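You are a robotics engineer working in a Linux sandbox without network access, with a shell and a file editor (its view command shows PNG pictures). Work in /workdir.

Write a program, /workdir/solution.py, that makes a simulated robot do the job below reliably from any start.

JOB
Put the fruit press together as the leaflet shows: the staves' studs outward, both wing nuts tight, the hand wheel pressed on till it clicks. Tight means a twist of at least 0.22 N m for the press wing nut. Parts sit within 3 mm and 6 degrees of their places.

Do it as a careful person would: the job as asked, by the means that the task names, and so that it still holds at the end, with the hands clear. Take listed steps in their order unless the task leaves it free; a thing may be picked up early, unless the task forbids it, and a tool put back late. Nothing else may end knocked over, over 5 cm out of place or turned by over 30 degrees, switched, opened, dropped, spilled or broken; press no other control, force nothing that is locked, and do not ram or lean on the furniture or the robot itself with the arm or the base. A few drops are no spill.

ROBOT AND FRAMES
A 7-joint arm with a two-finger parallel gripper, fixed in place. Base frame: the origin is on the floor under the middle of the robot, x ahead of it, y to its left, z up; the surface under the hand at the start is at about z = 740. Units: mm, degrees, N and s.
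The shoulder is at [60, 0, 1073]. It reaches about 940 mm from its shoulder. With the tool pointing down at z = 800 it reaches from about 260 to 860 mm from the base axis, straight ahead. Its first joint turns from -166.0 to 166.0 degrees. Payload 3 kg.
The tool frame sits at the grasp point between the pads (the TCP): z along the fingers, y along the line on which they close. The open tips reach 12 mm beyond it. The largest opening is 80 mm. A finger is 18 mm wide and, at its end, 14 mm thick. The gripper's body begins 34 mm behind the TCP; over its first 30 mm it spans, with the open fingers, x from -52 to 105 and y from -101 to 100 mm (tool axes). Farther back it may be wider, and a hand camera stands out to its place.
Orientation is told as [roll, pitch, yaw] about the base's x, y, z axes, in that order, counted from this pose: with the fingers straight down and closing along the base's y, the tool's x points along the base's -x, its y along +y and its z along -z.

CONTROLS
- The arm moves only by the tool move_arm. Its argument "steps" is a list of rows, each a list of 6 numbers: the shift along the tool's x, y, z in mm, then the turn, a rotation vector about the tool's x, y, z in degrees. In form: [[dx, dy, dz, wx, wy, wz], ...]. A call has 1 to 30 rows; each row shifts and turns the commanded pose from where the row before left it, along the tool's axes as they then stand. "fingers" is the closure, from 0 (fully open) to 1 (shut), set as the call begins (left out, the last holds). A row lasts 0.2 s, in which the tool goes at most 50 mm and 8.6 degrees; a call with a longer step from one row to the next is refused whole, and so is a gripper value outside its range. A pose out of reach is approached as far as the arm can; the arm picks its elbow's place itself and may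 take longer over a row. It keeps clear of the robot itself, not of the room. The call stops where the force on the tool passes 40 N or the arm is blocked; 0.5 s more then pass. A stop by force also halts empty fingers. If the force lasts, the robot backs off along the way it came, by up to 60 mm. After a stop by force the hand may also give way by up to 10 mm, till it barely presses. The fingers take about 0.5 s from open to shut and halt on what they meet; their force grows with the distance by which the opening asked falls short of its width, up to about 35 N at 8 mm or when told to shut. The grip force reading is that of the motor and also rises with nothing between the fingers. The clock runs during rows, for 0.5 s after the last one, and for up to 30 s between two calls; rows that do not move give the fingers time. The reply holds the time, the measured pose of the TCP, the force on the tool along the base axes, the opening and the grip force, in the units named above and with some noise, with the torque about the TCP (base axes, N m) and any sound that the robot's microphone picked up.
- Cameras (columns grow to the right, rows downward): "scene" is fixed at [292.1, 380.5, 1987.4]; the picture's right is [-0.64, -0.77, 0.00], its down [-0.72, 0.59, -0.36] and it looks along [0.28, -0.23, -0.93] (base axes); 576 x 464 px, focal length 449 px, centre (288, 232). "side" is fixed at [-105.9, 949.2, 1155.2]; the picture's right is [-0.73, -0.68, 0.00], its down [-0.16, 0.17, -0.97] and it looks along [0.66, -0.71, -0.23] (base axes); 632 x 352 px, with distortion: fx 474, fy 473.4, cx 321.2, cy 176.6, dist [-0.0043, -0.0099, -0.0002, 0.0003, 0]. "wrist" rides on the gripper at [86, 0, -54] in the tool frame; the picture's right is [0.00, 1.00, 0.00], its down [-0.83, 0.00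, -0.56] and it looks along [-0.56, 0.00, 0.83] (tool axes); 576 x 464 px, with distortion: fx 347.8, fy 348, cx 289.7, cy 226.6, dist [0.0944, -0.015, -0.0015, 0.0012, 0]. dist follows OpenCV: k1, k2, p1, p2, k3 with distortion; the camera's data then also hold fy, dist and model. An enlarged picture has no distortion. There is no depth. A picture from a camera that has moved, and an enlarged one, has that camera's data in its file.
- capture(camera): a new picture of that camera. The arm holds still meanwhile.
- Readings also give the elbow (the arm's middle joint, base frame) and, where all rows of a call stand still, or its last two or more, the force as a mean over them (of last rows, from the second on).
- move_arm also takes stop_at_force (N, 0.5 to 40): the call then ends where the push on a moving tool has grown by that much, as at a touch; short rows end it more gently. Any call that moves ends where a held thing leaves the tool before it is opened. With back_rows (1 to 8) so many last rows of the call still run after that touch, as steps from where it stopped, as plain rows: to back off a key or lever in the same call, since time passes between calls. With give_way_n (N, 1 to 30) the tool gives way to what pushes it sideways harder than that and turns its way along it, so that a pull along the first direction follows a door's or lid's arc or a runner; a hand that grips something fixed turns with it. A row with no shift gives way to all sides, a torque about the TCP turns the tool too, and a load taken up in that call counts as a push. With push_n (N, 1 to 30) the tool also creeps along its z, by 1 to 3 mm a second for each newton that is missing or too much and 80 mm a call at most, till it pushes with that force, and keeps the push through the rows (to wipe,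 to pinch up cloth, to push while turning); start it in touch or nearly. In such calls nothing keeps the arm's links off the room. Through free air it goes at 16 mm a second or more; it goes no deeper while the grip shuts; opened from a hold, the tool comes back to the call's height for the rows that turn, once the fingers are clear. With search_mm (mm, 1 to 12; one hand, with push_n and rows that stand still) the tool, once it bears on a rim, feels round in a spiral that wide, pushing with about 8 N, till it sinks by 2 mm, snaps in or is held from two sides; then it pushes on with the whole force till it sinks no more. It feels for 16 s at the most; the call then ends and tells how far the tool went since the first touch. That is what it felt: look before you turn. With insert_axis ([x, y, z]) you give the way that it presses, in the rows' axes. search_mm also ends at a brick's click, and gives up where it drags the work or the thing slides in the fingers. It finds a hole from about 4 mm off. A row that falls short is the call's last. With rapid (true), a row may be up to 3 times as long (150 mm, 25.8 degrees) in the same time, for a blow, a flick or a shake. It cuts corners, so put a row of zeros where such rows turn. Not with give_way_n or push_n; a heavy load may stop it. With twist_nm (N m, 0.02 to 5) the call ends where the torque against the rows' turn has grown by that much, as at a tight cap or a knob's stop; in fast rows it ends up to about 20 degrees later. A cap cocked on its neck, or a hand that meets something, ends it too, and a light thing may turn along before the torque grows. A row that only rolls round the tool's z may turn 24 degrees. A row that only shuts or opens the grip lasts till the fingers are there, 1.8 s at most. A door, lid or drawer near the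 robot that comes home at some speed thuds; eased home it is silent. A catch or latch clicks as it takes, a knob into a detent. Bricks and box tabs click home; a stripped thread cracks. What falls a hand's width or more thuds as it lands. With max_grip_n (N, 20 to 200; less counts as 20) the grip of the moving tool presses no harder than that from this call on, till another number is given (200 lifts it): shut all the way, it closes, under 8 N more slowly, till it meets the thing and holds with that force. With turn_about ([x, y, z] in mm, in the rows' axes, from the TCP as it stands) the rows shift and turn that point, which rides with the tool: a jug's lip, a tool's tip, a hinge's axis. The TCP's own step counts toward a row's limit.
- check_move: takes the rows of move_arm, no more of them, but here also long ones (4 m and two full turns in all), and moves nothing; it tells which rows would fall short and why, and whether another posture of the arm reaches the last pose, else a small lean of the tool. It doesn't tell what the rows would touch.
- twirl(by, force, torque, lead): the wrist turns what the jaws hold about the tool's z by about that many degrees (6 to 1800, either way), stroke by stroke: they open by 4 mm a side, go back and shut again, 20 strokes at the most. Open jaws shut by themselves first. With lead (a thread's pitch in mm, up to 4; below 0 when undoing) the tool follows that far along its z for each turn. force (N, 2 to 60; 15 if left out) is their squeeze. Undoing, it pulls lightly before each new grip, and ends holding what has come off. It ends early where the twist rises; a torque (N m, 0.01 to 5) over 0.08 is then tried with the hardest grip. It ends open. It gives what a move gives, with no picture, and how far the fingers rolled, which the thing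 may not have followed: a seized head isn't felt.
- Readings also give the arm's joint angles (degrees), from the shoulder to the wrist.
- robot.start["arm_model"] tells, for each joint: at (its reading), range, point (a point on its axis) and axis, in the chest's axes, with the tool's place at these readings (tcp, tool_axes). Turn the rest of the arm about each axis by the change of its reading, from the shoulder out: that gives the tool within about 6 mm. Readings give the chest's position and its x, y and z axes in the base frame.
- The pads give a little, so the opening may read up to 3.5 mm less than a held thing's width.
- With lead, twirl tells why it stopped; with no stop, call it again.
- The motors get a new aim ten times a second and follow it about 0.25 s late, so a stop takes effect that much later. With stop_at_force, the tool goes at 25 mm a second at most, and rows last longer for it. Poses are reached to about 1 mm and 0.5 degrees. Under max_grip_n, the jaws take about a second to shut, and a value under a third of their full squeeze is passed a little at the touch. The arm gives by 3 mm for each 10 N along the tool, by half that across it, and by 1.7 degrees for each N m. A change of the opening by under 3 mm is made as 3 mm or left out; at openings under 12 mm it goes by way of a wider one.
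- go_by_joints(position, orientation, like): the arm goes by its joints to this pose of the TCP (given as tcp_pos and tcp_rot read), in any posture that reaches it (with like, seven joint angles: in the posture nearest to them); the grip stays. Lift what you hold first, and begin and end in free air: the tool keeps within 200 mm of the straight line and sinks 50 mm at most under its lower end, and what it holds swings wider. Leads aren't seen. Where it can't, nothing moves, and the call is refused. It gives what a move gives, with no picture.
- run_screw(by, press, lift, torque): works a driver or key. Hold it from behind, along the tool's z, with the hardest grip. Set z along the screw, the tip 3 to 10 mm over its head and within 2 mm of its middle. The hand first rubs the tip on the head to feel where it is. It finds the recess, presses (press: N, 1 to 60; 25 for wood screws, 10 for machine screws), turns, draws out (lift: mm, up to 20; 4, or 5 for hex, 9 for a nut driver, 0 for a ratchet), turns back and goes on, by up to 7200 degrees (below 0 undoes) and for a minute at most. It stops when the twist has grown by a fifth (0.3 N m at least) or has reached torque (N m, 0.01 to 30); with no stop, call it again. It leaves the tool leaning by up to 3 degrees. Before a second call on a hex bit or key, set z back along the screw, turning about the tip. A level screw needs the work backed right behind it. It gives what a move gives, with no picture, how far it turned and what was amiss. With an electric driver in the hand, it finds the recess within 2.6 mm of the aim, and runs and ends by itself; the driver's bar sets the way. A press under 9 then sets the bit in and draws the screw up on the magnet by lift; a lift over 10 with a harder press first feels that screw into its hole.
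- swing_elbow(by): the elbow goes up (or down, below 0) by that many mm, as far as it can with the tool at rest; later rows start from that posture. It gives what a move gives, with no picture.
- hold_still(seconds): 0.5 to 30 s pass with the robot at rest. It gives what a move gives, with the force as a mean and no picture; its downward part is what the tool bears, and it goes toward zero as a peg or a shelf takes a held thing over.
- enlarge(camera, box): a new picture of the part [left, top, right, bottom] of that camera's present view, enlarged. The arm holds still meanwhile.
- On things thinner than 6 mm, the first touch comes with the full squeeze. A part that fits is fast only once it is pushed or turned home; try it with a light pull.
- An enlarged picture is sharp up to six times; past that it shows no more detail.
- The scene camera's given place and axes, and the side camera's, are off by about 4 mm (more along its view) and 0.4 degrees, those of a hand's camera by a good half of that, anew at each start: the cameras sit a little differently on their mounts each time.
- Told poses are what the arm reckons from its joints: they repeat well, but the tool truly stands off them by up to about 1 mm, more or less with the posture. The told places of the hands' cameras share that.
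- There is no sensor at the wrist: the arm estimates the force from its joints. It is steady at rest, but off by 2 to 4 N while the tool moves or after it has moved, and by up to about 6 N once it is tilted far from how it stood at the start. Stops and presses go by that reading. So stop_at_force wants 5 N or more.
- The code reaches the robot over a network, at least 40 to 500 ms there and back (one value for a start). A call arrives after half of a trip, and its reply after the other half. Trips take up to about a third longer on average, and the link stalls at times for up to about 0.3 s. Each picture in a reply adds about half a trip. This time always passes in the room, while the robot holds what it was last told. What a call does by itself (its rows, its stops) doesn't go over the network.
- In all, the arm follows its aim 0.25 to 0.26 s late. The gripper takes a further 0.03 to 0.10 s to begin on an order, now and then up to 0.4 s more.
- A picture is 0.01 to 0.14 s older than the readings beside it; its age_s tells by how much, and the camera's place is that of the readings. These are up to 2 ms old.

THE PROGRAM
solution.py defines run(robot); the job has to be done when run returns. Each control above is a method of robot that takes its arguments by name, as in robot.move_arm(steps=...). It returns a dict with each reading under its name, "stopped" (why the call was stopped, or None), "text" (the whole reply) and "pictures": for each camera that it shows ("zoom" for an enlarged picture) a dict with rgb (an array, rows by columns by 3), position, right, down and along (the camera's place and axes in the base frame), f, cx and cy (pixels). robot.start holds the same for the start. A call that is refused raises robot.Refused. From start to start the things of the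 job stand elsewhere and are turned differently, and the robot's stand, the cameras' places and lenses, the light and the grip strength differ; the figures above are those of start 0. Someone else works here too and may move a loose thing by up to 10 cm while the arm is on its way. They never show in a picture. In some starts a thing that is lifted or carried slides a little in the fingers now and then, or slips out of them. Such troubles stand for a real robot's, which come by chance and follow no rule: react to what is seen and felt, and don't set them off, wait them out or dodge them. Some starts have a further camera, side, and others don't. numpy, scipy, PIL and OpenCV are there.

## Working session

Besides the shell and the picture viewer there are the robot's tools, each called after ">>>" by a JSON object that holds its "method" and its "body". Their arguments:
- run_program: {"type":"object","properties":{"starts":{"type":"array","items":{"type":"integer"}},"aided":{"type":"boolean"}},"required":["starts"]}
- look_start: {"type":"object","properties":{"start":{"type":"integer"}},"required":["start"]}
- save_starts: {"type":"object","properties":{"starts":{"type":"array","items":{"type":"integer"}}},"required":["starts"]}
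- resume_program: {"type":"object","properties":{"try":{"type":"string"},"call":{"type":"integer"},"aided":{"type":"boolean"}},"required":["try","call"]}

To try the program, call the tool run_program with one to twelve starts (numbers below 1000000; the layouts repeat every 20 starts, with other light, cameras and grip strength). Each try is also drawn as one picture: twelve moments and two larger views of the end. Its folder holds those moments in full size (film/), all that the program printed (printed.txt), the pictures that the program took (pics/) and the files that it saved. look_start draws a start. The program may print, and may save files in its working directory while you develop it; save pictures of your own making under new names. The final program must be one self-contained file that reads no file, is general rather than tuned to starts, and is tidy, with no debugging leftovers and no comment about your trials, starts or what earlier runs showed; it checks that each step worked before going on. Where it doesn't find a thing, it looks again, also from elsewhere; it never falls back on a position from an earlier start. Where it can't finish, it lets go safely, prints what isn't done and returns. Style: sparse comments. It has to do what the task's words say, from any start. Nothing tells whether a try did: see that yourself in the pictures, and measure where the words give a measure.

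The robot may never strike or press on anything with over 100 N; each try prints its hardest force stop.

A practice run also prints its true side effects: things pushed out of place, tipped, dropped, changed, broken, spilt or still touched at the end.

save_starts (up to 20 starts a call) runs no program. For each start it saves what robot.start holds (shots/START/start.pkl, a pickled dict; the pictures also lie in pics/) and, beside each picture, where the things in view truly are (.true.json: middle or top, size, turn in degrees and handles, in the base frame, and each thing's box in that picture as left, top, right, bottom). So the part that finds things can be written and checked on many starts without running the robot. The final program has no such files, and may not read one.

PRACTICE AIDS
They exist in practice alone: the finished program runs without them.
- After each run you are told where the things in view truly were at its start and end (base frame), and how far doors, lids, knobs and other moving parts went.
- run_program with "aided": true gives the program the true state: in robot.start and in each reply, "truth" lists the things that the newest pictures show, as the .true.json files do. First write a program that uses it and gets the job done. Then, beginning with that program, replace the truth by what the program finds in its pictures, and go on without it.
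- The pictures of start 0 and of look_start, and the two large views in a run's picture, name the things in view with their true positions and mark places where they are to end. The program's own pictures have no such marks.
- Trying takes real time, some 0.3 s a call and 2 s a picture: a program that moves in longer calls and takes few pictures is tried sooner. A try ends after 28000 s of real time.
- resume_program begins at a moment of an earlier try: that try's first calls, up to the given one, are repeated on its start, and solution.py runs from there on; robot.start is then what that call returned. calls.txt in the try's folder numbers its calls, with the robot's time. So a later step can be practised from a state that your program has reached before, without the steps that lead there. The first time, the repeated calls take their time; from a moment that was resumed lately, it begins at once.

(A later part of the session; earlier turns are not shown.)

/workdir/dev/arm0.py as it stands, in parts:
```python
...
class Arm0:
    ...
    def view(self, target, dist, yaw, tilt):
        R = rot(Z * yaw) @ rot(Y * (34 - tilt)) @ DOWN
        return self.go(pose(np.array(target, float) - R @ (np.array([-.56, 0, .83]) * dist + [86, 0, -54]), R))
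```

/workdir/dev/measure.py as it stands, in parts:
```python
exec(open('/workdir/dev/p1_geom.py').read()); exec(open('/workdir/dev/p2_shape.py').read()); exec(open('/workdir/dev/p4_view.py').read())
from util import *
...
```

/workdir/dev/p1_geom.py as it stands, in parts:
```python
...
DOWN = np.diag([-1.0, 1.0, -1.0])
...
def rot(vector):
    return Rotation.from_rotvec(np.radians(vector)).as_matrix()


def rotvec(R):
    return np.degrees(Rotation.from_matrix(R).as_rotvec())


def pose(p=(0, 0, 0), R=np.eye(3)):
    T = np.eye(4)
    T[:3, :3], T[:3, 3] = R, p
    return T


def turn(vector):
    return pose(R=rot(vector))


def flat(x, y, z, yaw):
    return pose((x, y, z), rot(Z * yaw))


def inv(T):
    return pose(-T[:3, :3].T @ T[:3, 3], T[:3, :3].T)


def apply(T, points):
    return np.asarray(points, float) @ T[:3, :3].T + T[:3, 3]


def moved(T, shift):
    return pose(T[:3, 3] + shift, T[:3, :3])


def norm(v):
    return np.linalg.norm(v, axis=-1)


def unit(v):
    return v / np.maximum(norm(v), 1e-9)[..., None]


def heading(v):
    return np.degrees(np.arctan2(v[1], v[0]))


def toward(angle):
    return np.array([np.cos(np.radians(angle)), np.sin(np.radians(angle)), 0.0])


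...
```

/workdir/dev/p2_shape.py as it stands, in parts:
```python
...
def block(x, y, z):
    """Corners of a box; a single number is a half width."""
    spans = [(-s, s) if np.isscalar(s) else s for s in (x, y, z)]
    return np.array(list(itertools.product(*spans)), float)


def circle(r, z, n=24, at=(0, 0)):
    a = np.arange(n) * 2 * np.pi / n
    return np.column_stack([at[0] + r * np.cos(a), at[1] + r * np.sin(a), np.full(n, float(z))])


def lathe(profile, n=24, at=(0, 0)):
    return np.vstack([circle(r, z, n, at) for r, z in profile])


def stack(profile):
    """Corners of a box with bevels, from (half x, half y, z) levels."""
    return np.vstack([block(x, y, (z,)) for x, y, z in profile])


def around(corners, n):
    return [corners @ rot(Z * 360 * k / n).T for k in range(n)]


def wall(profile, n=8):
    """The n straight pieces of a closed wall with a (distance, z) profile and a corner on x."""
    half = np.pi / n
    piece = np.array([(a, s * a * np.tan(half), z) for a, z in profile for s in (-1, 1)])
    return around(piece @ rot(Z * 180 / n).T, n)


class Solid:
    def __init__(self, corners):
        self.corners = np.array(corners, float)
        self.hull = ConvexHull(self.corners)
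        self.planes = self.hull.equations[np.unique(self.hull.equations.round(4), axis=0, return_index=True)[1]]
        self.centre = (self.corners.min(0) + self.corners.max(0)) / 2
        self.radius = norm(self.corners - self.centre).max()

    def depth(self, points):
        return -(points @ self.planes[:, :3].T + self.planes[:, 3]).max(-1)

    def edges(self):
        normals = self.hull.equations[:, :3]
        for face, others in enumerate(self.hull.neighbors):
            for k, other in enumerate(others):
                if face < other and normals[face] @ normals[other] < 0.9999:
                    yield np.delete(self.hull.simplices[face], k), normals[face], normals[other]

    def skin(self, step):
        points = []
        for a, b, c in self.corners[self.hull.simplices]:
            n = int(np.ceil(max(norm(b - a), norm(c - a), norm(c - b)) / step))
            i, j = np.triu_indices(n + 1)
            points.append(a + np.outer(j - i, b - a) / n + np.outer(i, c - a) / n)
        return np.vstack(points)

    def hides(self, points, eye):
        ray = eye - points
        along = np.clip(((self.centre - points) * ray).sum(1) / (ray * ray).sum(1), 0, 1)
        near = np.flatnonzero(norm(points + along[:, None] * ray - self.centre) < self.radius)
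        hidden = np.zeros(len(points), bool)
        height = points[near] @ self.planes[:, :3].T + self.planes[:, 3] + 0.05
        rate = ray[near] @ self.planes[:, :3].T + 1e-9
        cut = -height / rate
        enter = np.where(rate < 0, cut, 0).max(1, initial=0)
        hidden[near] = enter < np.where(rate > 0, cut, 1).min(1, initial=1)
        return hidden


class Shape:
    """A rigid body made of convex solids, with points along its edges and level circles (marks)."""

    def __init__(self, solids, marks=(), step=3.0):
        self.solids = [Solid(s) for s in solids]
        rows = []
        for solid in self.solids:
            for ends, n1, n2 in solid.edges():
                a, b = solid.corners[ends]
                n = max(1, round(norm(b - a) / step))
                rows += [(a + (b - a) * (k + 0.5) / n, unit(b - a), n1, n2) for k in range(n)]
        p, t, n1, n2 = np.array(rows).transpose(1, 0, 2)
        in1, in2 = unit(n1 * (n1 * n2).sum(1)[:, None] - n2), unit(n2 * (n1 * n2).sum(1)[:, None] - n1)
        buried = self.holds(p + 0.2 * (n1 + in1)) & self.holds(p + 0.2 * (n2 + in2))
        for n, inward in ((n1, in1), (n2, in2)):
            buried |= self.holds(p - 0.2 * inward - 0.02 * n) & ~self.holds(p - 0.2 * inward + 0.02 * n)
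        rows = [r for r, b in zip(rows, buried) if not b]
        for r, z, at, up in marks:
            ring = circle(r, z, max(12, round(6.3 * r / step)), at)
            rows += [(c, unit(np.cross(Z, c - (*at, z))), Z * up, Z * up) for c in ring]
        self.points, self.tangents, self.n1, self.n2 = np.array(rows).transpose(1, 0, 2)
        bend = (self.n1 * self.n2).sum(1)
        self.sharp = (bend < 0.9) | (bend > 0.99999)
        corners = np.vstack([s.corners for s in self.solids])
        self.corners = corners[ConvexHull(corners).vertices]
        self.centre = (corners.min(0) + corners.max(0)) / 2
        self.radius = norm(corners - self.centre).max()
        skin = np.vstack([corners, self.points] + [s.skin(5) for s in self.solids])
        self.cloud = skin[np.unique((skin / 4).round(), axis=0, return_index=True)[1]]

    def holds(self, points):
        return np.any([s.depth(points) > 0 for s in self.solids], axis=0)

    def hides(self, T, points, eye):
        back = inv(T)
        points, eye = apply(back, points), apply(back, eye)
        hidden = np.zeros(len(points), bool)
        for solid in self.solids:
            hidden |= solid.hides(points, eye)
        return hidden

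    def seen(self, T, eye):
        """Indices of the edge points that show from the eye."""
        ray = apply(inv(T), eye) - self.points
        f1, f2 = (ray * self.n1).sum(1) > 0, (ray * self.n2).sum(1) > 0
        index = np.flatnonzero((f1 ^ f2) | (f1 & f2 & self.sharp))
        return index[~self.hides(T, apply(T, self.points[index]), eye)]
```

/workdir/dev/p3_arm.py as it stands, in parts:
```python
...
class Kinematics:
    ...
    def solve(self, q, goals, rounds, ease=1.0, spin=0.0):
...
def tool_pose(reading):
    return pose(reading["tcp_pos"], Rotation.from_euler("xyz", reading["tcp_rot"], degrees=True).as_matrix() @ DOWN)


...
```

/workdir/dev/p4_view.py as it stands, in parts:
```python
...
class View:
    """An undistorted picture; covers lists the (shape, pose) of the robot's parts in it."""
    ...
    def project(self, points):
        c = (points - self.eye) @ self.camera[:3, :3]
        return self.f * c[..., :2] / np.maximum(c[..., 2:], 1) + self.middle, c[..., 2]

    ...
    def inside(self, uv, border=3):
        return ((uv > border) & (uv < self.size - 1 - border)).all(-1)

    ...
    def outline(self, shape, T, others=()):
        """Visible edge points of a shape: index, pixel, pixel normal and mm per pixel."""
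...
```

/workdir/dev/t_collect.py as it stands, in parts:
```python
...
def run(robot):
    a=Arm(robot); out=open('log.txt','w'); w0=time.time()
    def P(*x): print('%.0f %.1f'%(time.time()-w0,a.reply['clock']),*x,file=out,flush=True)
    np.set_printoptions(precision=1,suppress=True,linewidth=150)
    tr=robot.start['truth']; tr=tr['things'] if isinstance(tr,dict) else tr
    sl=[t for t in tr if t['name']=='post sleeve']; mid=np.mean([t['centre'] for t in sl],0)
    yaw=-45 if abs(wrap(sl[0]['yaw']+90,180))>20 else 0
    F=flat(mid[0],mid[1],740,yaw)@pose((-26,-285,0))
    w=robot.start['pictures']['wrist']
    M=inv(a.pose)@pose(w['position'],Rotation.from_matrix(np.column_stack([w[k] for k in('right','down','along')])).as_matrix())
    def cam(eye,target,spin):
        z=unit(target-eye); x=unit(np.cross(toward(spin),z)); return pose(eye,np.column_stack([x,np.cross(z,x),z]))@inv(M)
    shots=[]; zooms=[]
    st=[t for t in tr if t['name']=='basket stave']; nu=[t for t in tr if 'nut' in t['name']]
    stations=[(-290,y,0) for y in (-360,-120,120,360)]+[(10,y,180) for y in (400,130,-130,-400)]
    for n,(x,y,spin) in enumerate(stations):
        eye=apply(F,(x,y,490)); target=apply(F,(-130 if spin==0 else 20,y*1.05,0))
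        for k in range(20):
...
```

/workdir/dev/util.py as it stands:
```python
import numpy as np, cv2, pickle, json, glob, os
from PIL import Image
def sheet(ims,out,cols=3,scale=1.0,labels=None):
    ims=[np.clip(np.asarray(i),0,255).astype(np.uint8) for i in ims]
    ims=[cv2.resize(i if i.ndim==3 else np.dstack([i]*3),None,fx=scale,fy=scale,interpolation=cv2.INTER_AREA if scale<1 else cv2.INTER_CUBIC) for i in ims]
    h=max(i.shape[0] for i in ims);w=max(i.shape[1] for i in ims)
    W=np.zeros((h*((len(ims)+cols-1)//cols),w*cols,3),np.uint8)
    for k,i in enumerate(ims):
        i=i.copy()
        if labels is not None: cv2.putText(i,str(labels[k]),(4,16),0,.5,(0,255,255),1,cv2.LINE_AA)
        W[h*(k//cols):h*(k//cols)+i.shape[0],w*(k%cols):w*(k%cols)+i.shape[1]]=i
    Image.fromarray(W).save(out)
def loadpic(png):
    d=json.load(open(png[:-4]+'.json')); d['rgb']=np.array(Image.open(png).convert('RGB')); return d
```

View /tmp/a.png

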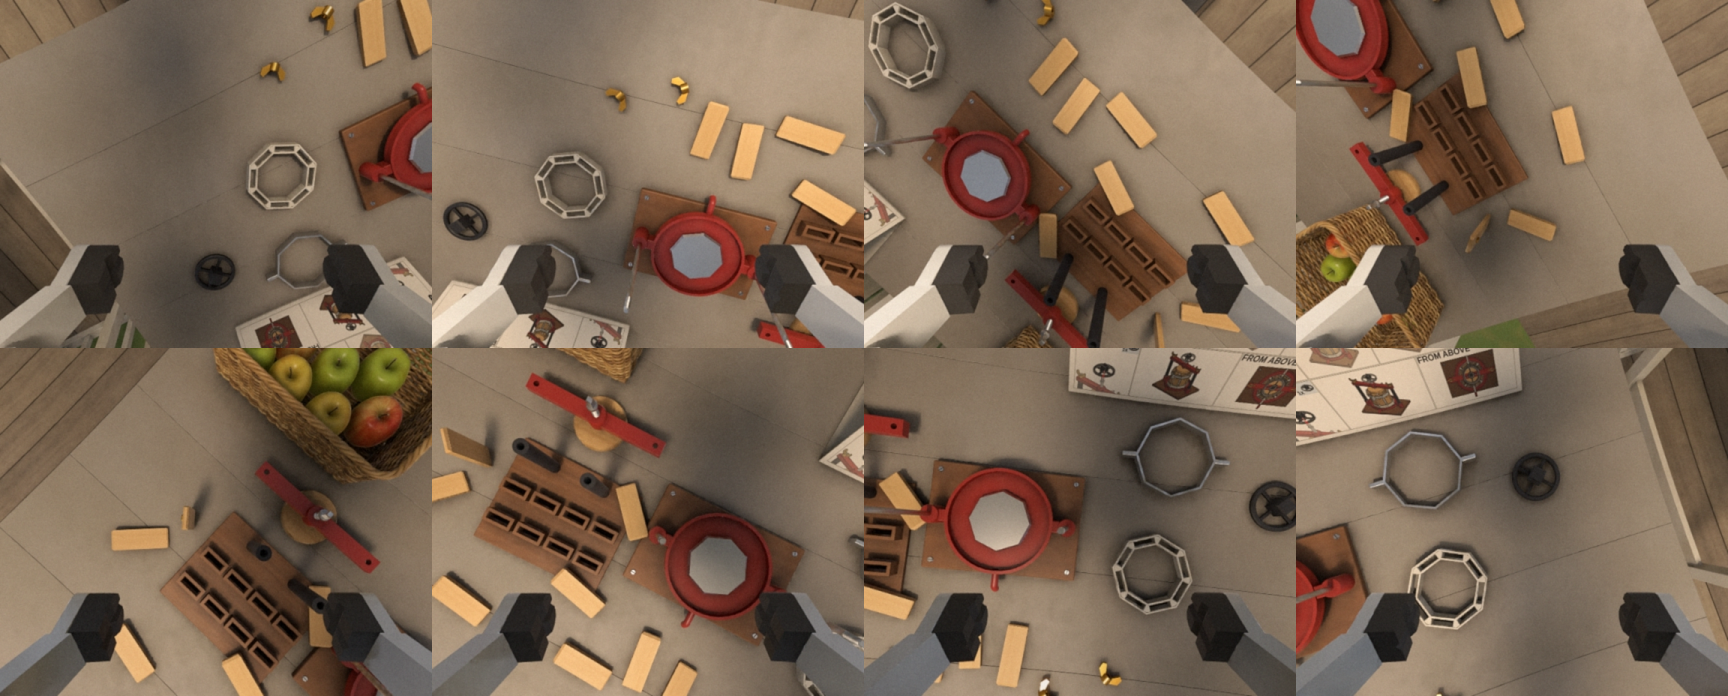

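```bash
cd /workdir; python3 - <<'EOF'
s=open('dev/p2_shape.py').read()
i=s.index('class Shape:')
s=s[:i]+'''class Shape:
    """A rigid body of convex solids, with points along its edges and along level circles (marks).

    The solids have the colour named by tint, the plain ones have any other."""

    def __init__(self, solids, plain=(), marks=(), tint=None, step=3.0):
        self.tint = tint
        self.tinted = [Solid(s) for s in solids]
        self.solids = self.tinted + [Solid(s) for s in plain]
        corners = np.vstack([s.corners for s in self.solids])
        self.hull = Solid(corners[ConvexHull(corners).vertices])
        self.centre, self.radius = self.hull.centre, self.hull.radius
        rows = []
        for solid in self.solids:
            for ends, n1, n2 in solid.edges():
                a, b = solid.corners[ends]
                n = max(1, round(norm(b - a) / step))
                rows += [(a + (b - a) * (k + 0.5) / n, unit(b - a), n1, n2) for k in range(n)]
        p, _, n1, n2 = np.array(rows).transpose(1, 0, 2)
        bend = (n1 * n2).sum(1)[:, None]
        in1, in2 = unit(n1 * bend - n2), unit(n2 * bend - n1)
        buried = self.holds(p + 0.2 * (n1 + in1)) & self.holds(p + 0.2 * (n2 + in2))
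        for n, inward in ((n1, in1), (n2, in2)):
            buried |= self.holds(p - 0.2 * inward - 0.07 * n) & ~self.holds(p - 0.2 * inward + 0.07 * n)
        rows = [row for row, hidden in zip(rows, buried) if not hidden]
        for r, z, at, up in marks:
            rows += [(c, unit(np.cross(Z, c - (*at, z))), Z * up, Z * up) for c in circle(r, z, max(12, round(6.3 * r / step)), at)]
        self.points, self.tangents, self.n1, self.n2 = np.array(rows).transpose(1, 0, 2)
        bend = (self.n1 * self.n2).sum(1)
        self.sharp = (bend < 0.9) | (bend > 0.99999)
        self.coloured = np.any([s.depth(self.points) > -0.01 for s in self.tinted], axis=0) & (bend < 0.99999) & bool(tint)
        grain = max(4.0, step)
        skin = np.vstack([corners, self.points] + [s.skin(grain) for s in self.solids])
        self.cloud = skin[np.unique((skin / grain).round(), axis=0, return_index=True)[1]]

    def holds(self, points):
        return np.any([s.depth(points) > 0 for s in self.solids], axis=0)

    def hides(self, T, points, eye, solids=None):
        back = inv(T)
        points, eye = apply(back, points), apply(back, eye)
        hidden = np.zeros(len(points), bool)
        if self.hull.grazed(points, eye).any():
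            for solid in solids or self.solids:
                hidden |= solid.hides(points, eye)
        return hidden

    def seen(self, T, eye):
        """Indices of the edge points that show from the eye."""
        ray = apply(inv(T), eye) - self.points
        f1, f2 = (ray * self.n1).sum(1) > 0, (ray * self.n2).sum(1) > 0
        index = np.flatnonzero((f1 ^ f2) | (f1 & f2 & self.sharp))
        return index[~self.hides(T, apply(T, self.points[index]), eye)]


'''
a=s.index('    def skin(self, step):'); b=s.index('class Shape:')
s=s[:a]+'''    def skin(self, step):
        points = []
        for face in self.corners[self.hull.simplices]:
            a, b, c = np.roll(face, -np.argmin(norm(np.roll(face, 1, 0) - np.roll(face, -1, 0))), 0)
            far = np.linspace(b, c, int(norm(c - b) / step) + 2)
            points.append(np.linspace(a, far, int(norm(far - a).max() / step) + 2).reshape(-1, 3))
        return np.vstack(points)

    def grazed(self, points, eye):
        ray = eye - points
        along = np.clip(((self.centre - points) * ray).sum(1) / (ray * ray).sum(1), 0, 1)
        return norm(points + along[:, None] * ray - self.centre) < self.radius

    def hides(self, points, eye):
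        hidden = self.grazed(points, eye)
        if hidden.any():
            height = points[hidden] @ self.planes[:, :3].T + self.planes[:, 3] + 0.05
            rate = (eye - points[hidden]) @ self.planes[:, :3].T + 1e-9
            cut = -height / rate
            hidden[hidden] = np.where(rate < 0, cut, 0).max(1) < np.minimum(np.where(rate > 0, cut, 1).min(1), 1)
        return hidden


'''+s[b:]
s=s.replace("""        self.hull = ConvexHull(self.corners)
        self.planes = self.hull.equations[np.unique(self.hull.equations.round(4), axis=0, return_index=True)[1]]""","""        self.mesh = ConvexHull(self.corners)
        self.planes = self.mesh.equations[np.unique(self.mesh.equations.round(4), axis=0, return_index=True)[1]]""")
s=s.replace("self.hull.equations","self.mesh.equations").replace("self.hull.neighbors","self.mesh.neighbors").replace("self.hull.simplices","self.mesh.simplices")
s=s.replace("np.where(rate < 0, cut, 0).max(1) <","np.where(rate < 0, cut, 0).max(1, initial=0) <")
open('dev/p2_shape.py','w').write(s)
EOF
cat > dev/p2_parts.py <<'EOF'
# ---------------------------------------------------------------- the parts (origin under the middle, z up)

POSTS = [(0, -112), (0, 112)]
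POST_TOP, TRAY, SLOT_RADIUS = 208.3, 38.5, 57.2
O = (0, 0)

PRESS = Shape(
    [lathe([(88, 32), (88, TRAY)], 32), *wall([(82.8, 38), (87.8, 38), (87.8, 49.4), (82.8, 49.4)], 32),
     *[lathe([(14.2, 11), (14.2, 50.3)], at=at) for at in POSTS], *around(block(7, (86, 100), (30, 44)), 2),
     block((-121, -85), 4.5, (22, 38))],
    [block(95, 135, (0, 11.3)), lathe([(52.7, 38), (52.7, 44.2), (49.6, 48.9)], 8),
     *[lathe([(4, 50), (4, POST_TOP - 1), (3, POST_TOP)], 16, at) for at in POSTS]],
    [(5, 12.3, (x, y), 1) for x in (-80.5, 80.5) for y in (-121, 121)], "red", 4)

_wedge = np.array([rot(Z * 22.5) @ (a, -w, z) for w, z in ((18.2, 0), (18.2, 20), (19.2, 22)) for a in (52.45, 62)])
RING = Shape(wall([(48.75, 0), (52.45, 0), (52.45, 20), (51.55, 22), (48.75, 22)])
             + wall([(62, 0), (65.6, 0), (65.6, 22), (63, 22), (62, 20)])
             + around(np.vstack([_wedge, _wedge * (1, -1, 1), [(67.1, 0, 0), (67.1, 0, 22)]]), 8))
STAVE = Shape([stack([(16.5, 4.5, 0), (18, 4.5, 1.7), (18, 4.5, 95.3), (15.2, 1.6, 100)])],
              [block(4.8, (4, 9), (70, 77.5))], tint="wood", step=2)
HOOP = Shape(wall([(62.5, 0), (66.3, 0), (66.3, 18), (62.5, 18)]) + around(block((69, 96), 3.8, (0, 18)), 2))
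SLEEVE = Shape([lathe([(11, 0), (11, 125)])], marks=[(5, 125, O, 1)], tint="black")
YOKE = Shape([block(126, 13, (27, 42)), lathe([(16, 20), (16, 48.6)])],
             [lathe([(47, 0), (47, 12)], 32), lathe([(6, 10), (6, 76.5)], 12), lathe([(8.7, 76), (8.7, 80.5)], 16),
              stack([(4.5, 4.5, 80), (4.5, 4.5, 96.5), (3.4, 3.4, 98.6)])],
             [(4.5, 42, (x, 0), 1) for x in (-112, 112)], "red")
_wing = np.array([(x, y, z) for x, z in ((7, 2), (21.5, 11.3), (21.5, 22), (15.8, 24.8), (7, 12.1)) for y in (-2.5, 2.5)])
NUT = Shape([lathe([(9, 0), (9, 12)]), *around(_wing, 2)], marks=[(4.3, 12, O, 1), (4.3, 0, O, -1)], tint="brass", step=1.5)
WHEEL = Shape([*wall([(35.8, 0), (44.8, 0), (44.8, 7.5), (35.8, 7.5)], 24), *around(block((10, 38), 3, (0, 6)), 4),
               stack([(12.3, 12.3, 0), (12.3, 12.3, 26.5), (9.5, 9.5, 30)])], tint="black")

_pocket = around(block((6, 11.6), 25.3, (7, 28.3)), 2) + around(block(11.6, (19.6, 25.3), (7, 28.3)), 2)
RACK = Shape([block((-173, 25), 119.5, (0, 8))] + [p + (x, 56.9 * k, 0) for p in _pocket for x in (-125, -65) for k in (-1.5, -0.5, 0.5, 1.5)],
             tint="brown", step=5)
LEAFLET = Shape([np.array([(x, y, z) for x, z in ((0, 0), (160, 263), (165, 260), (5, 0)) for y in (-205, 205)])], tint="paper", step=10)
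BASKET = Shape([stack([(105, 165, 0), (128, 188, 140)])], tint="wicker", step=10)


def hand(opening):
    """The gripper's solids in the tool frame; the fingers come first."""
    g = opening / 2
    finger = np.vstack([block(9, (g, g + 14), (12, -8)), block(10.5, (g, g + 27), (-36,))])
    camera = np.array([(x, y, z) for x, z in ((105, -44), (92, -46), (70, -60), (30, -95), (30, -112), (108, -112)) for y in (-14, 14)])
    return around(finger, 2) + [stack([(19, 102, -34), (19, 102, -64), (30, 104, -100), (32, 104, -132)]), camera,
                                block((-52, 0), 17, (-112, -43)), lathe([(55, -130), (66, -145), (66, -265)], 12)]


EOF
cat > dev/lib.py <<'EOF'
import sys,time; sys.path.insert(0,'/workdir/dev')
from util import *
PARTS=['p1_geom','p2_shape','p2_parts','p3_arm','p4_view','p5_world','p6_plan','p7_job']
for _n in PARTS:
    _f=f'/workdir/dev/{_n}.py'
    if os.path.exists(_f): exec(compile(open(_f).read(),_f,'exec'))
np.set_printoptions(precision=2,suppress=True,linewidth=170)
STARTS=[0,2,5,8,9,10,11,13,14,16,18,19]
def data(s): return pickle.load(open(f'/workdir/runs/008_start{s}/data.pkl','rb'))
def draw(view,items,k=1,col=(0,255,0),img=None):
    img=np.ascontiguousarray(np.clip(view.rgb,0,255).astype(np.uint8)) if img is None else img
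    if k!=1: img=cv2.resize(img,None,fx=k,fy=k,interpolation=cv2.INTER_CUBIC)
    for sh,T in items:
        uv=view.outline(sh,T,[(a,b) for a,b in items if b is not T])[1]
        for u in (uv+.5)*k-.5: cv2.circle(img,tuple(int(round(c*16)) for c in u),10,col,-1,cv2.LINE_AA,4)
    return img
EOF
cat > /tmp/t.py <<'EOF'
import sys; sys.path.insert(0,'/workdir/dev')
import time; t=time.time()
from lib import *
print(time.time()-t,[(len(s.points),len(s.cloud)) for s in (PRESS,RING,STAVE,HOOP,SLEEVE,YOKE,NUT,WHEEL,RACK,LEAFLET,BASKET)])
from collections import defaultdict
rng=np.random.default_rng(0)
C=defaultdict(list)
for s in STARTS:
    d=data(s); V=[View(p) for T,p in d['shots']]; F=d['F']
    meds=np.array([np.median(v.rgb[:320].reshape(-1,3),0) for v in V]); white=np.median(meds,0)
    print(s,white,np.log(meds[:,0]/meds[:,2]).round(2),np.array([v.rgb[345:360,118:135].mean() for v in V]).round())
    def add(name,P):
        for v in V:
            uv,_=v.project(np.atleast_2d(P)); ok=v.inside(uv)&(uv[:,1]<315); u=uv[ok].round().astype(int)
            c=np.log((v.rgb[u[:,1],u[:,0]]+4)/(white+4)); C[name]+=list(np.column_stack([c.mean(1),c[:,0]-c[:,1],c[:,1]-c[:,2]]))
    for t in d['truth']:
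        c=np.array(t['centre']); n=t['name']
        if 'basket stave'==n: add('stave' if t['tilt']>45 else 'stand',c+rng.uniform(-7,7,(6,3))*[1,1,0]+[0,0,3])
        if 'nut' in n:
            T=flat(*c,t['yaw']-90)@turn(Y*90)@turn(Z*90)@pose((0,0,-12.5)); add('nut',apply(T,[(0,0,6),(15,0,14),(-15,0,14)])+[[0,0,7],[0,0,2],[0,0,2]])
        if 'yoke' in n: add('red',c+np.outer([-90,-60,60,90],toward(t['yaw']))-[0,0,7]); add('plate',c+np.outer([-36,36],toward(t['yaw']+90))-[0,0,37])
        if 'wheel' in n: add('black',c+[0,0,10])
        if 'sleeve' in n: add('sleeve',c+np.outer([-20,10,40],Z))
    add('tray',apply(F,circle(70,39,8))); add('board',apply(F,[(x,y,11) for x in(-65,65) for y in(-100,100)]))
    add('rack',apply(F,[(-70,285+y,8) for y in (-60,0,60)]))
    add('table',apply(F,rng.uniform(-1,1,(30,3))*[200,150,0]+[-150,-450,0])); add('paper',apply(F,[(250+10,-140-y,15) for y in range(20,400,20)]))
    add('wicker',apply(F,[(215,330+y,135) for y in range(0,300,20)]+[(225,330+y,70) for y in range(0,300,20)]))
for n,c in C.items():
    c=np.array(c); print('%7s'%n,len(c),*[np.percentile(c[:,k],[3,15,50,85,97]) for k in range(3)])
EOF
python3 /tmp/t.py
```

```text
0.9330344200134277 [(2652, 13155), (1840, 2800), (356, 536), (828, 1206), (60, 794), (876, 2822), (272, 168), (564, 1056), (1096, 6114), (292, 2062), (292, 3474)]
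0 [134.75 117.43 100.03] [0.3  0.27 0.3  0.39 0.44 0.37 0.32 0.29] [52. 60. 66. 80. 42. 41. 45. 46.]
2 [144.86 129.81 118.45] [0.19 0.2  0.19 0.28 0.33 0.29 0.2  0.17] [67. 62. 71. 74. 59. 55. 62. 68.]
5 [142.27 121.64 100.62] [0.3  0.27 0.31 0.36 0.46 0.39 0.33 0.3 ] [60. 72. 63. 71. 41. 42. 36. 37.]
8 [139.75 125.03 103.99] [0.29 0.28 0.29 0.35 0.4  0.38 0.29 0.25] [56. 59. 60. 75. 53. 47. 53. 60.]
9 [154.03 129.9  103.66] [0.35 0.34 0.38 0.44 0.53 0.44 0.4  0.37] [45. 45. 56. 56. 61. 55. 61. 61.]
10 [123.46 105.6   88.31] [0.34 0.33 0.37 0.42 0.48 0.42 0.41 0.33] [41. 61. 65. 64. 34. 34. 29. 38.]
11 [157.88 146.22 132.57] [0.16 0.15 0.17 0.24 0.33 0.27 0.2  0.15] [68. 64. 82. 90. 61. 59. 67. 73.]
13 [148.32 132.09 116.08] [0.19 0.2  0.23 0.28 0.38 0.31 0.25 0.2 ] [68. 67. 69. 85. 52. 51. 58. 57.]
14 [151.47 135.08 117.23] [0.24 0.23 0.26 0.31 0.38 0.3  0.27 0.24] [55. 61. 59. 66. 57. 59. 67. 65.]
16 [169.43 146.34 122.59] [0.29 0.29 0.3  0.35 0.48 0.43 0.3  0.28] [59. 57. 63. 73. 58. 62. 57. 67.]
18 [176.88 156.98 133.96] [0.26 0.27 0.25 0.32 0.44 0.43 0.26 0.24] [70. 71. 71. 80. 72. 78. 74. 89.]
19 [135.42 118.04 104.5 ] [0.25 0.24 0.33 0.38 0.43 0.36 0.33 0.24] [44. 54. 58. 62. 42. 40. 36. 43.]
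  stave 1680 [-0.3   0.01  0.18  0.32  0.42] [0.05 0.1  0.12 0.14 0.16] [0.2  0.24 0.27 0.3  0.33]
  stand 123 [-0.79 -0.4  -0.12  0.01  0.11] [0.11 0.13 0.16 0.19 0.27] [0.14 0.24 0.29 0.33 0.56]
    red 154 [-0.73 -0.57 -0.44 -0.29 -0.19] [0.52 0.62 0.76 0.91 0.95] [-0.12 -0.08 -0.03  0.02  0.06]
  plate 78 [-0.71 -0.48 -0.17  0.09  0.16] [0.07 0.14 0.16 0.19 0.78] [-0.06  0.06  0.28  0.31  0.35]
 sleeve 205 [-1.56 -1.25 -1.08 -0.82 -0.66] [-0.1  -0.05 -0.01  0.03  0.06] [-0.17 -0.13 -0.09 -0.05 -0.01]
    nut 191 [-0.52 -0.3  -0.07  0.12  0.28] [0.02 0.1  0.16 0.19 0.21] [0.39 0.58 0.68 0.79 0.82]
  black 29 [-0.95 -0.85 -0.72 -0.61 -0.55] [-0.1  -0.08 -0.06 -0.04 -0.02] [-0.16 -0.15 -0.12 -0.09 -0.08]
   tray 476 [-1.06 -0.74 -0.51 -0.34  0.29] [-0.1   0.27  0.72  0.85  0.95] [-0.13 -0.09 -0.03  0.05  0.27]
  board 227 [-0.92 -0.67 -0.45 -0.29  0.02] [-0.    0.21  0.26  0.34  0.94] [-0.05  0.02  0.17  0.23  0.29]
   rack 131 [-0.87 -0.75 -0.55 -0.32  0.11] [0.12 0.2  0.24 0.27 0.3 ] [0.11 0.14 0.19 0.24 0.32]
  table 867 [-0.57 -0.08  0.07  0.19  0.26] [-0.05 -0.03 -0.02 -0.01  0.01] [-0.06 -0.04 -0.02 -0.    0.02]
  paper 527 [-0.91 -0.62  0.17  0.48  0.54] [-0.07 -0.05 -0.03  0.22  0.48] [-0.07 -0.06 -0.03  0.05  0.16]
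 wicker 371 [-1.83 -0.78 -0.46 -0.19 -0.04] [-0.15  0.06  0.16  0.21  0.34] [0.01 0.27 0.37 0.72 1.03]
```

```bash
cd /workdir; cat > dev/p4_view.py <<'EOF'
# ---------------------------------------------------------------- pictures

# Bounds on brightness, red over green and green over blue, as logarithms against the table's colour.
TINTS = {
    "wood": ((-0.9, 0.06, 0.16), (1, 0.235, 0.48)),
    "brown": ((-1.6, 0.2, 0.06), (0.15, 0.42, 0.36)),
    "brass": ((-1.5, -0.05, 0.5), (1, 0.4, 3)),
    "red": ((-2, 0.42, -0.3), (1, 3, 0.3)),
    "black": ((-4, -0.15, -0.25), (-0.5, 0.1, 0.03)),
    "paper": ((0.25, -0.1, -0.12), (2, 0.08, 0.12)),
    "wicker": ((-2, 0.08, 0.2), (0.05, 0.4, 1.2)),
}


def shades(rgb):
    r, g, b = np.moveaxis(np.log(np.float32(rgb) + 4), -1, 0)
    return np.stack([(r + g + b) / 3, r - g, g - b], axis=-1)


def table_shade(pictures):
    """The commonest colour."""
    found = np.vstack([shades(p[::6, ::6]).reshape(-1, 3) for p in pictures])
    middle = np.median(found, axis=0)
    for reach in (0.1, 0.05, 0.03, 0.03):
        miss = norm(found[:, 1:] - middle[1:])
        middle = np.median(found[miss <= max(reach, np.percentile(miss, 5))], axis=0)
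    return middle


class Camera:
    """What the pictures of the wrist camera share: the error of its told place, and the table's shade."""

    def __init__(self, start):
        picture = start["pictures"]["wrist"]
        self.mount = inv(tool_pose(start)) @ told_pose(picture)
        self.error = np.eye(4)
        self.table = table_shade([picture["rgb"]])
        self.plain = View(self, start, picture)

    def tinted(self, rgb, tint):
        low, high = np.float32(TINTS[tint]) + self.table
        found = shades(rgb)
        return np.clip(np.minimum(found - low, high - found) / np.float32((0.25, 0.05, 0.06)) + 0.5, 0, 1).prod(-1)


def told_pose(picture):
    axes = np.column_stack([picture[k] for k in ("right", "down", "along")])
    return pose(picture["position"], Rotation.from_matrix(axes).as_matrix())


class View:
    """An undistorted picture of the wrist camera."""

    def __init__(self, camera, reading, picture):
        self.camera, self.told, self.tool = camera, told_pose(picture), tool_pose(reading)
        self.fingers = [Solid(apply(self.tool, f * (1.1, 1, 1) + (0, 0, 0.5))) for f in hand(reading["opening"])[:2]]
        self.f, self.middle = picture["f"], np.array([picture["cx"], picture["cy"]]) - 0.5
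        self.rgb = np.ascontiguousarray(picture["rgb"], np.uint8)
        self.size = np.array(self.rgb.shape[1::-1])
        if picture.get("dist") is not None:
            lens, ideal = (np.array([[self.f, 0, self.middle[0]], [0, fy, self.middle[1]], [0, 0, 1]]) for fy in (picture["fy"], self.f))
            maps = cv2.initUndistortRectifyMap(lens, np.array(picture["dist"], float), None, ideal, self.rgb.shape[1::-1], cv2.CV_32FC1)
            self.rgb = cv2.remap(self.rgb, *maps, cv2.INTER_CUBIC, borderMode=cv2.BORDER_REPLICATE)

    @property
    def pose(self):
        return self.told @ self.camera.error

    @property
    def eye(self):
        return self.pose[:3, 3]

    def project(self, points):
        c = apply(inv(self.pose), points)
        return self.f * c[..., :2] / np.maximum(c[..., 2:], 1) + self.middle, c[..., 2]

    def shows(self, points, border=3):
        uv, depth = self.project(points)
        ok = ((uv > border) & (uv < self.size - 1 - border)).all(-1) & (depth > 20)
        for finger in self.fingers:
            ok[ok] = ~finger.hides(points[ok], self.eye)
        return ok

    def outline(self, shape, T, others=()):
        """The indices and pixels of a shape's edge points that show."""
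        index = np.flatnonzero(self.shows(apply(T, shape.points)))
        index = np.intersect1d(index, shape.seen(T, self.eye)) if len(index) else index
        points = apply(T, shape.points[index])
        keep = norm(np.cross(unit(points - self.eye), shape.tangents[index] @ T[:3, :3].T)) > 0.25
        for other, place in others:
            keep[keep] = ~other.hides(place, points[keep], self.eye)
        return index[keep], self.project(points[keep])[0]

    def edges(self, uv, normal, reach, tint, coloured):
        """Offsets in pixels and clearness of the four best edges across each point."""
        scale = float(np.clip(2.0 ** np.round(np.log2(reach / 8)), 1, 8))
        s = np.arange(-reach - 3 * scale, reach + 3.1 * scale, 0.5 * scale)
        beside = np.array([-1.5, 0, 1.5])[:, None, None] * scale * (normal[:, ::-1] * (1, -1))[:, None, None]
        at = (uv[:, None, None] + beside + s[:, None] * normal[:, None, None]).reshape(-1, len(s), 2)
        low = np.clip(at.min((0, 1)) - 3 * scale, 0, self.size - 2).astype(int)
        high = np.maximum(at.max((0, 1)) + 3 * scale, low + 2).astype(int)
        soft = cv2.GaussianBlur(np.sqrt(np.float32(self.rgb[low[1]:high[1], low[0]:high[0]]) + 12) * 20, (0, 0), 0.7 * scale)
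        strip = cv2.remap(soft, np.float32(at - low), None, cv2.INTER_LINEAR, borderMode=cv2.BORDER_REPLICATE).reshape(len(uv), 3, len(s), 3)
        mean = strip.mean(1)
        across = norm(mean[:, 5:-3] - mean[:, 3:-5])
        along = norm(strip[:, 2, 5:-5] - strip[:, 0, 5:-5]) / 3
        before, here, after = across[:, :-2], across[:, 1:-1], across[:, 2:]
        strength = np.where((here > before) & (here >= after), np.maximum(here - 1.5 * along, 0), 0)
        offset = s[5:-5] + 0.25 * scale * (before - after) / np.minimum(before - 2 * here + after, -1e-6)
        own = np.ones_like(strength)
        if coloured.any():
            inner = self.camera.tinted((mean[coloured, :-8] / 20) ** 2 - 12, tint)
            own[coloured] = 0.15 + 0.85 * np.maximum(inner[:, :-2], inner[:, 2:])
        best = np.argsort(-strength * own, axis=1)[:, :4]
        offset, strength, own = (np.take_along_axis(a, best, 1) for a in (offset, strength, own))
        lead = np.sqrt(strength * own / ((strength * own).max(1, keepdims=True) + 1e-6))
        return offset, np.clip((strength - 1.5) / 4, 0, 1) * lead * own

    def evidence(self, shape, T, others, reach):
        """Edge points with their outward directions, the edges found beside them (mm), their clearness and mm per pixel."""
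        index, uv = self.outline(shape, T, others)
        if len(index) < 4:
            return None
        points, R = apply(T, shape.points[index]), T[:3, :3]
        out = unit(np.cross(points - self.eye, shape.tangents[index] @ R.T))
        out[((shape.n1[index] + shape.n2[index]) @ R.T * out).sum(1) < 0] *= -1
        run = unit(self.project(points + 0.1 * shape.tangents[index] @ R.T)[0] - uv)[:, ::-1] * (1, -1)
        rate = ((self.project(points + 0.1 * out)[0] - uv) * run).sum(1) * 10
        pixel = 1 / np.abs(rate)
        offset, clear = self.edges(uv, run * np.sign(rate)[:, None], max(3, 1.5 * reach / pixel.mean()), shape.tint, shape.coloured[index])
        return points, out, offset * pixel[:, None], clear, pixel

    def features(self, tint, blur):
        """Per pixel: the edge's doubled heading in the base frame as a vector, the tint, and whether the table can show."""
        soft = cv2.GaussianBlur(np.sqrt(np.float32(self.rgb) + 12) * 20, (0, 0), 0.8)
        gx, gy = np.gradient(soft, axis=(1, 0))
        edge = ((gx - 1j * gy) ** 2).sum(-1)
        edge *= np.exp(2j * np.radians(heading(self.pose[:3, 0]))) / (np.abs(edge) + 25)
        clear = np.ones(edge.shape, np.float32)
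        for finger in self.fingers:
            cv2.fillConvexPoly(clear, cv2.convexHull(np.int32(self.project(finger.corners)[0])), 0)
        clear = cv2.erode(clear, np.ones((15, 15)))
        colour = self.camera.tinted(self.rgb, tint) if tint else clear * 0
        return cv2.GaussianBlur(np.float32(np.dstack([edge.real, edge.imag, colour, clear]) * clear[..., None]), (0, 0), blur)


def twist(x):
    return pose(x[:3], rot(x[3:]))


def levers(frame, points, directions):
    """How far a small shift and turn (degrees) in a frame moves points along directions."""
    return np.hstack([directions @ frame[:3, :3], np.radians(np.cross(points - frame[:3, 3], directions)) @ frame[:3, :3]])


def fit(shape, T, views, doubt, reaches, others=(), frame=None, calibrate=False):
    """Moves a shape onto the edges in the views and tells how well it then matches, from 0 to 1.

    doubt gives the pose's uncertainty along and about the axes of frame; reaches the search widths in mm."""
    frame = pose(apply(T, shape.centre)) if frame is None else frame
    slack = [0.4 if len(views) > 1 else 1e-3] * 3 * len(views)
    prior = 1 / np.array([*doubt, *((2.5,) * 3 + (0.3,) * 3 if calibrate else (1e-3,) * 6), *slack]) ** 2
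    total = np.zeros(len(prior))
    for reach in reaches:
        terms = []
        for k, view in enumerate(views):
            place = moved(T, total[12 + 3 * k:15 + 3 * k])
            found = view.evidence(shape, place, others, reach)
            if found:
                points, out, *rest = found
                J = np.zeros((len(points), len(prior)))
                J[:, :6], J[:, 6:12], J[:, 12 + 3 * k:15 + 3 * k] = levers(frame, points, out), -levers(view.pose, points, out), out
                terms.append((J, *rest))
        if not terms:
            return T, 0.0
        J, offset, clear, pixel = (np.concatenate(t) for t in zip(*terms))
        x = np.zeros(len(prior))
        for share in (1, 0.7, 0.5, 0.4, 0.3):
            spread = np.maximum(reach * share, 0.6 * pixel)
            miss = offset - (J @ x)[:, None]
            weight = clear / (1 + (miss / spread[:, None]) ** 2) ** 2
            best = np.arange(len(J)), weight.argmax(1)
            w = 0.15 * weight[best] / np.maximum(spread, 0.3) ** 2
            x += np.linalg.solve(J.T @ (J * w[:, None]) + np.diag(prior), J.T @ (w * miss[best]) - prior * (total + x))
        total += x
        T = frame @ twist(x[:6]) @ inv(frame) @ T
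        if calibrate:
            views[0].camera.error = views[0].camera.error @ twist(x[6:12])
    miss = (offset - (J @ x)[:, None]) / np.maximum(1.5 * pixel, 0.7)[:, None]
    return T, float((clear / (1 + miss ** 2) ** 2).max(1).sum() / (len(J) + 10))


def template(shape, rest):
    """Level edge points of a shape at rest seen from above: place, outward direction, and whether its tint ends there."""
    above = Z * 3000
    index = shape.seen(rest, above - X * 30 - Y * 20)
    points, run = apply(rest, shape.points[index]), shape.tangents[index] @ rest[:3, :3].T
    level = np.abs(run[:, 2]) < 0.9
    points, out = points[level], unit(np.cross(run[level], Z))
    margin = max(3.0, shape.radius / 25)
    ahead, behind = (shape.hides(rest, points + s * margin * out - Z * 300, above, shape.tinted) for s in (1, -1))
    side = (behind * 1.0 - ahead) * bool(shape.tint)
    some = np.unique(np.linspace(0, len(points) - 1, 150).astype(int))
    return points[some], out[some], side[some], margin


def search(shape, rest, period, views, middle, reach, count):
    """The likeliest poses of a shape that rests at any place and heading within reach of a point on the table."""
    points, out, side, step = template(shape, rest)
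    pad = int(norm(points[:, :2]).max() / step) + 3
    n = np.ceil(np.asarray(reach) / step).astype(int) * np.ones(2, int)
    xs, ys = (middle[k] + step * np.arange(-n[k] - pad, n[k] + pad + 1) for k in (0, 1))
    levels = np.round(points[:, 2] / (3 * step)) * 3 * step
    grid = np.stack([*np.meshgrid(xs, ys, indexing="ij"), np.zeros((len(xs), len(ys)))], axis=-1)
    sums = {z: np.zeros((len(xs), len(ys), 4), np.float32) for z in set(levels)}
    for view in views:
        features = view.features(shape.tint, 0.6 * step * view.f / (view.eye[2] - middle[2]))
        for z in sums:
            uv, depth = view.project(grid + Z * (middle[2] + z))
            sums[z] += cv2.remap(features, np.float32(np.where(depth[..., None] > 50, uv, -9)), None, cv2.INTER_LINEAR)
    maps = {z: np.ascontiguousarray(np.moveaxis(s[..., :3] / np.maximum(s[..., 3:], 0.7), -1, 0)) for z, s in sums.items()}

    def cut(layer, at):
        i, j = np.round(at[:2] / step).astype(int) + pad
        return layer[i:i + 2 * n[0] + 1, j:j + 2 * n[1] + 1]

    yaws = np.linspace(0, period, int(np.ceil(period * (pad - 2) / 150)), endpoint=False)
    best, turned = np.full(2 * n + 1, -9, np.float32), np.zeros(2 * n + 1)
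    for yaw in yaws:
        R, score = rot(Z * yaw), np.zeros(2 * n + 1, np.float32)
        for p, o, s, z in zip(points @ R.T, out @ R.T, side, levels):
            c, d = float(o[0] ** 2 - o[1] ** 2) / len(points), float(2 * o[0] * o[1]) / len(points)
            score += c * cut(maps[z][0], p) + d * cut(maps[z][1], p)
            if s:
                score += (cut(maps[z][2], p - step * o) - cut(maps[z][2], p + step * o)) * float(s / np.abs(side).sum())
        turned[score > best] = yaw
        best = np.maximum(best, score)
    peaks = np.argwhere(best == ndimage.maximum_filter(best, 7))
    peaks = peaks[np.argsort(-best[tuple(peaks.T)])[:count]]
    return [(float(best[i, j]), flat(xs[i + pad], ys[j + pad], middle[2], turned[i, j]) @ rest) for i, j in peaks]


EOF
cat >> dev/lib.py <<'EOF'
def reading(T,opening=80):
    return dict(tcp_pos=T[:3,3],tcp_rot=Rotation.from_matrix(T[:3,:3]@DOWN).as_euler('xyz',degrees=True),opening=opening)
def survey_views(d):
    cam=Camera(d['start']); V=[View(cam,reading(T),p) for T,p in d['shots']]; cam.table=table_shade([v.rgb for v in V]); return cam,V
EOF
cat > /tmp/t.py <<'EOF'
import sys; sys.path.insert(0,'/workdir/dev')
from lib import *
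ims=[]
for s in STARTS:
    d=data(s); t=time.time(); cam=Camera(d['start']); v=cam.plain
    c=search(PRESS,np.eye(4),360,[v],np.array([550,0,740.]),(450,750),3); t1=time.time()-t
    print(s,'start view',[(round(a,2),*T[:2,3].round(),round(heading(T[:,0]))) for a,T in c][:2].__repr__().replace('np.float64',''),d['F'][:2,3],'%.1f'%t1)
    cam,V=survey_views(d); t=time.time()
    c=search(PRESS,np.eye(4),360,V,d['F'][:3,3],100,1); T=c[0][1]
    T,q=fit(PRESS,T,V,(20,20,10,.1,.1,10),(10,5,3,2)); 
    T,q2=fit(PRESS,T,V,(20,20,10,.1,.1,10),(3,2,1.5,1,1),calibrate=True)
    print('   ',round(c[0][0],2),T[:3,3],rotvec(T[:3,:3]),round(q,2),round(q2,2),cam.error[:3,3],rotvec(cam.error[:3,:3]),'%.1f'%(time.time()-t))
    if s in (0,10): ims+=[draw(V[i],[(PRESS,T),(Shape(hand(80)[:2],step=1),V[i].tool@pose((0,0,-.0)))]) for i in (1,6)]
sheet(ims,'/tmp/a.png',2,1.3)
EOF
python3 /tmp/t.py
```

```text
0 start view [(0.57, (703.0), (105.0), 141), (0.22, (607.0), (48.0), -99)] [689. 100.] 0.3
    0.67 [689.45  99.2  741.75] [ 0.01  0.06 -0.05] 0.55 0.65 [-0.4   1.07  0.21] [-0.11 -0.14  0.05] 1.5
2 start view [(0.65, (695.0), (0.0), 0), (0.24, (784.0), (-97.0), 14)] [689.   0.] 0.3
    0.69 [690.85   1.06 740.85] [0.04 0.02 0.04] 0.66 0.67 [ 0.   1.7 -1.1] [ 0.03 -0.01 -0.04] 1.5
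5 start view [(0.42, (687.0), (105.0), 0), (0.27, (703.0), (274.0), -78)] [662.5 126. ] 0.3
    0.62 [689.78 100.11 743.14] [ 0.1   0.02 -0.03] 0.55 0.66 [-0.1  -0.04  0.24] [ 0.12 -0.07  0.44] 1.5
8 start view [(0.44, (687.0), (0.0), 0), (0.21, (615.0), (-65.0), -92)] [637.5  25. ] 0.3
    0.65 [689.31  -0.07 742.26] [-0.    0.19 -0.02] 0.55 0.69 [-1.05 -1.29  1.17] [ 0.03 -0.13 -0.13] 1.6
9 start view [(0.5, (695.0), (153.0), 56), (0.21, (833.0), (234.0), -134)] [689. 150.] 0.3
    0.69 [690.12 150.28 742.94] [0.07 0.03 0.01] 0.58 0.65 [ 1.67 -0.33  1.11] [-0.23 -0.16 -0.04] 1.5
10 start view [(0.53, (687.0), (202.0), 0), (0.22, (784.0), (549.0), 141)] [689. 200.] 0.3
    0.65 [690.68 200.39 741.42] [-0.04  0.1   0.05] 0.63 0.67 [-2.55 -0.8   0.08] [-0.24  0.19  0.07] 1.6
11 start view [(0.48, (720.0), (48.0), 169), (0.25, (784.0), (-40.0), 14)] [689.  50.] 0.3
    0.67 [689.54  49.17 742.25] [-0.07  0.07  0.01] 0.52 0.65 [-0.4  -0.24 -0.78] [-0.02 -0.23 -0.  ] 1.6
13 start view [(0.52, (566.0), (-420.0), -42), (0.23, (824.0), (-315.0), 141)] [ 557.59 -416.64] 0.3
    0.6 [ 559.04 -418.06  742.2 ] [ -0.07  -0.03 -44.96] 0.56 0.66 [-1.18 -1.5  -1.13] [0.05 0.04 0.15] 1.6
14 start view [(0.52, (687.0), (97.0), 0), (0.5, (720.0), (97.0), 0)] [689. 100.] 0.3
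    0.67 [690.36  96.35 740.57] [ 0.05  0.11 -0.31] 0.52 0.52 [ 0.06 -1.34 -0.89] [-0.18  0.04  0.03] 1.6
16 start view [(0.62, (695.0), (0.0), 0), (0.22, (792.0), (274.0), -14)] [689.   0.] 0.3
    0.66 [689.9    0.62 737.99] [ 0.06 -0.06 -0.01] 0.42 0.49 [ 0.24 -0.49  4.44] [ 0.31  0.06 -0.02] 1.6
18 start view [(0.57, (695.0), (-89.0), -134), (0.26, (631.0), (8.0), 162)] [672. -57.] 0.3
    0.67 [691.02 -97.14 741.88] [ 0.11 -0.02  0.44] 0.49 0.52 [-0.97 -0.87 -3.4 ] [-0.26  0.05 -0.23] 1.6
19 start view [(0.59, (695.0), (202.0), 0), (0.49, (687.0), (234.0), -134)] [689. 200.] 0.3
    0.66 [689.63 199.15 740.7 ] [-0.04  0.15 -0.04] 0.6 0.67 [ 0.12 -0.04  1.42] [-0.07  0.11 -0.28] 1.5
```

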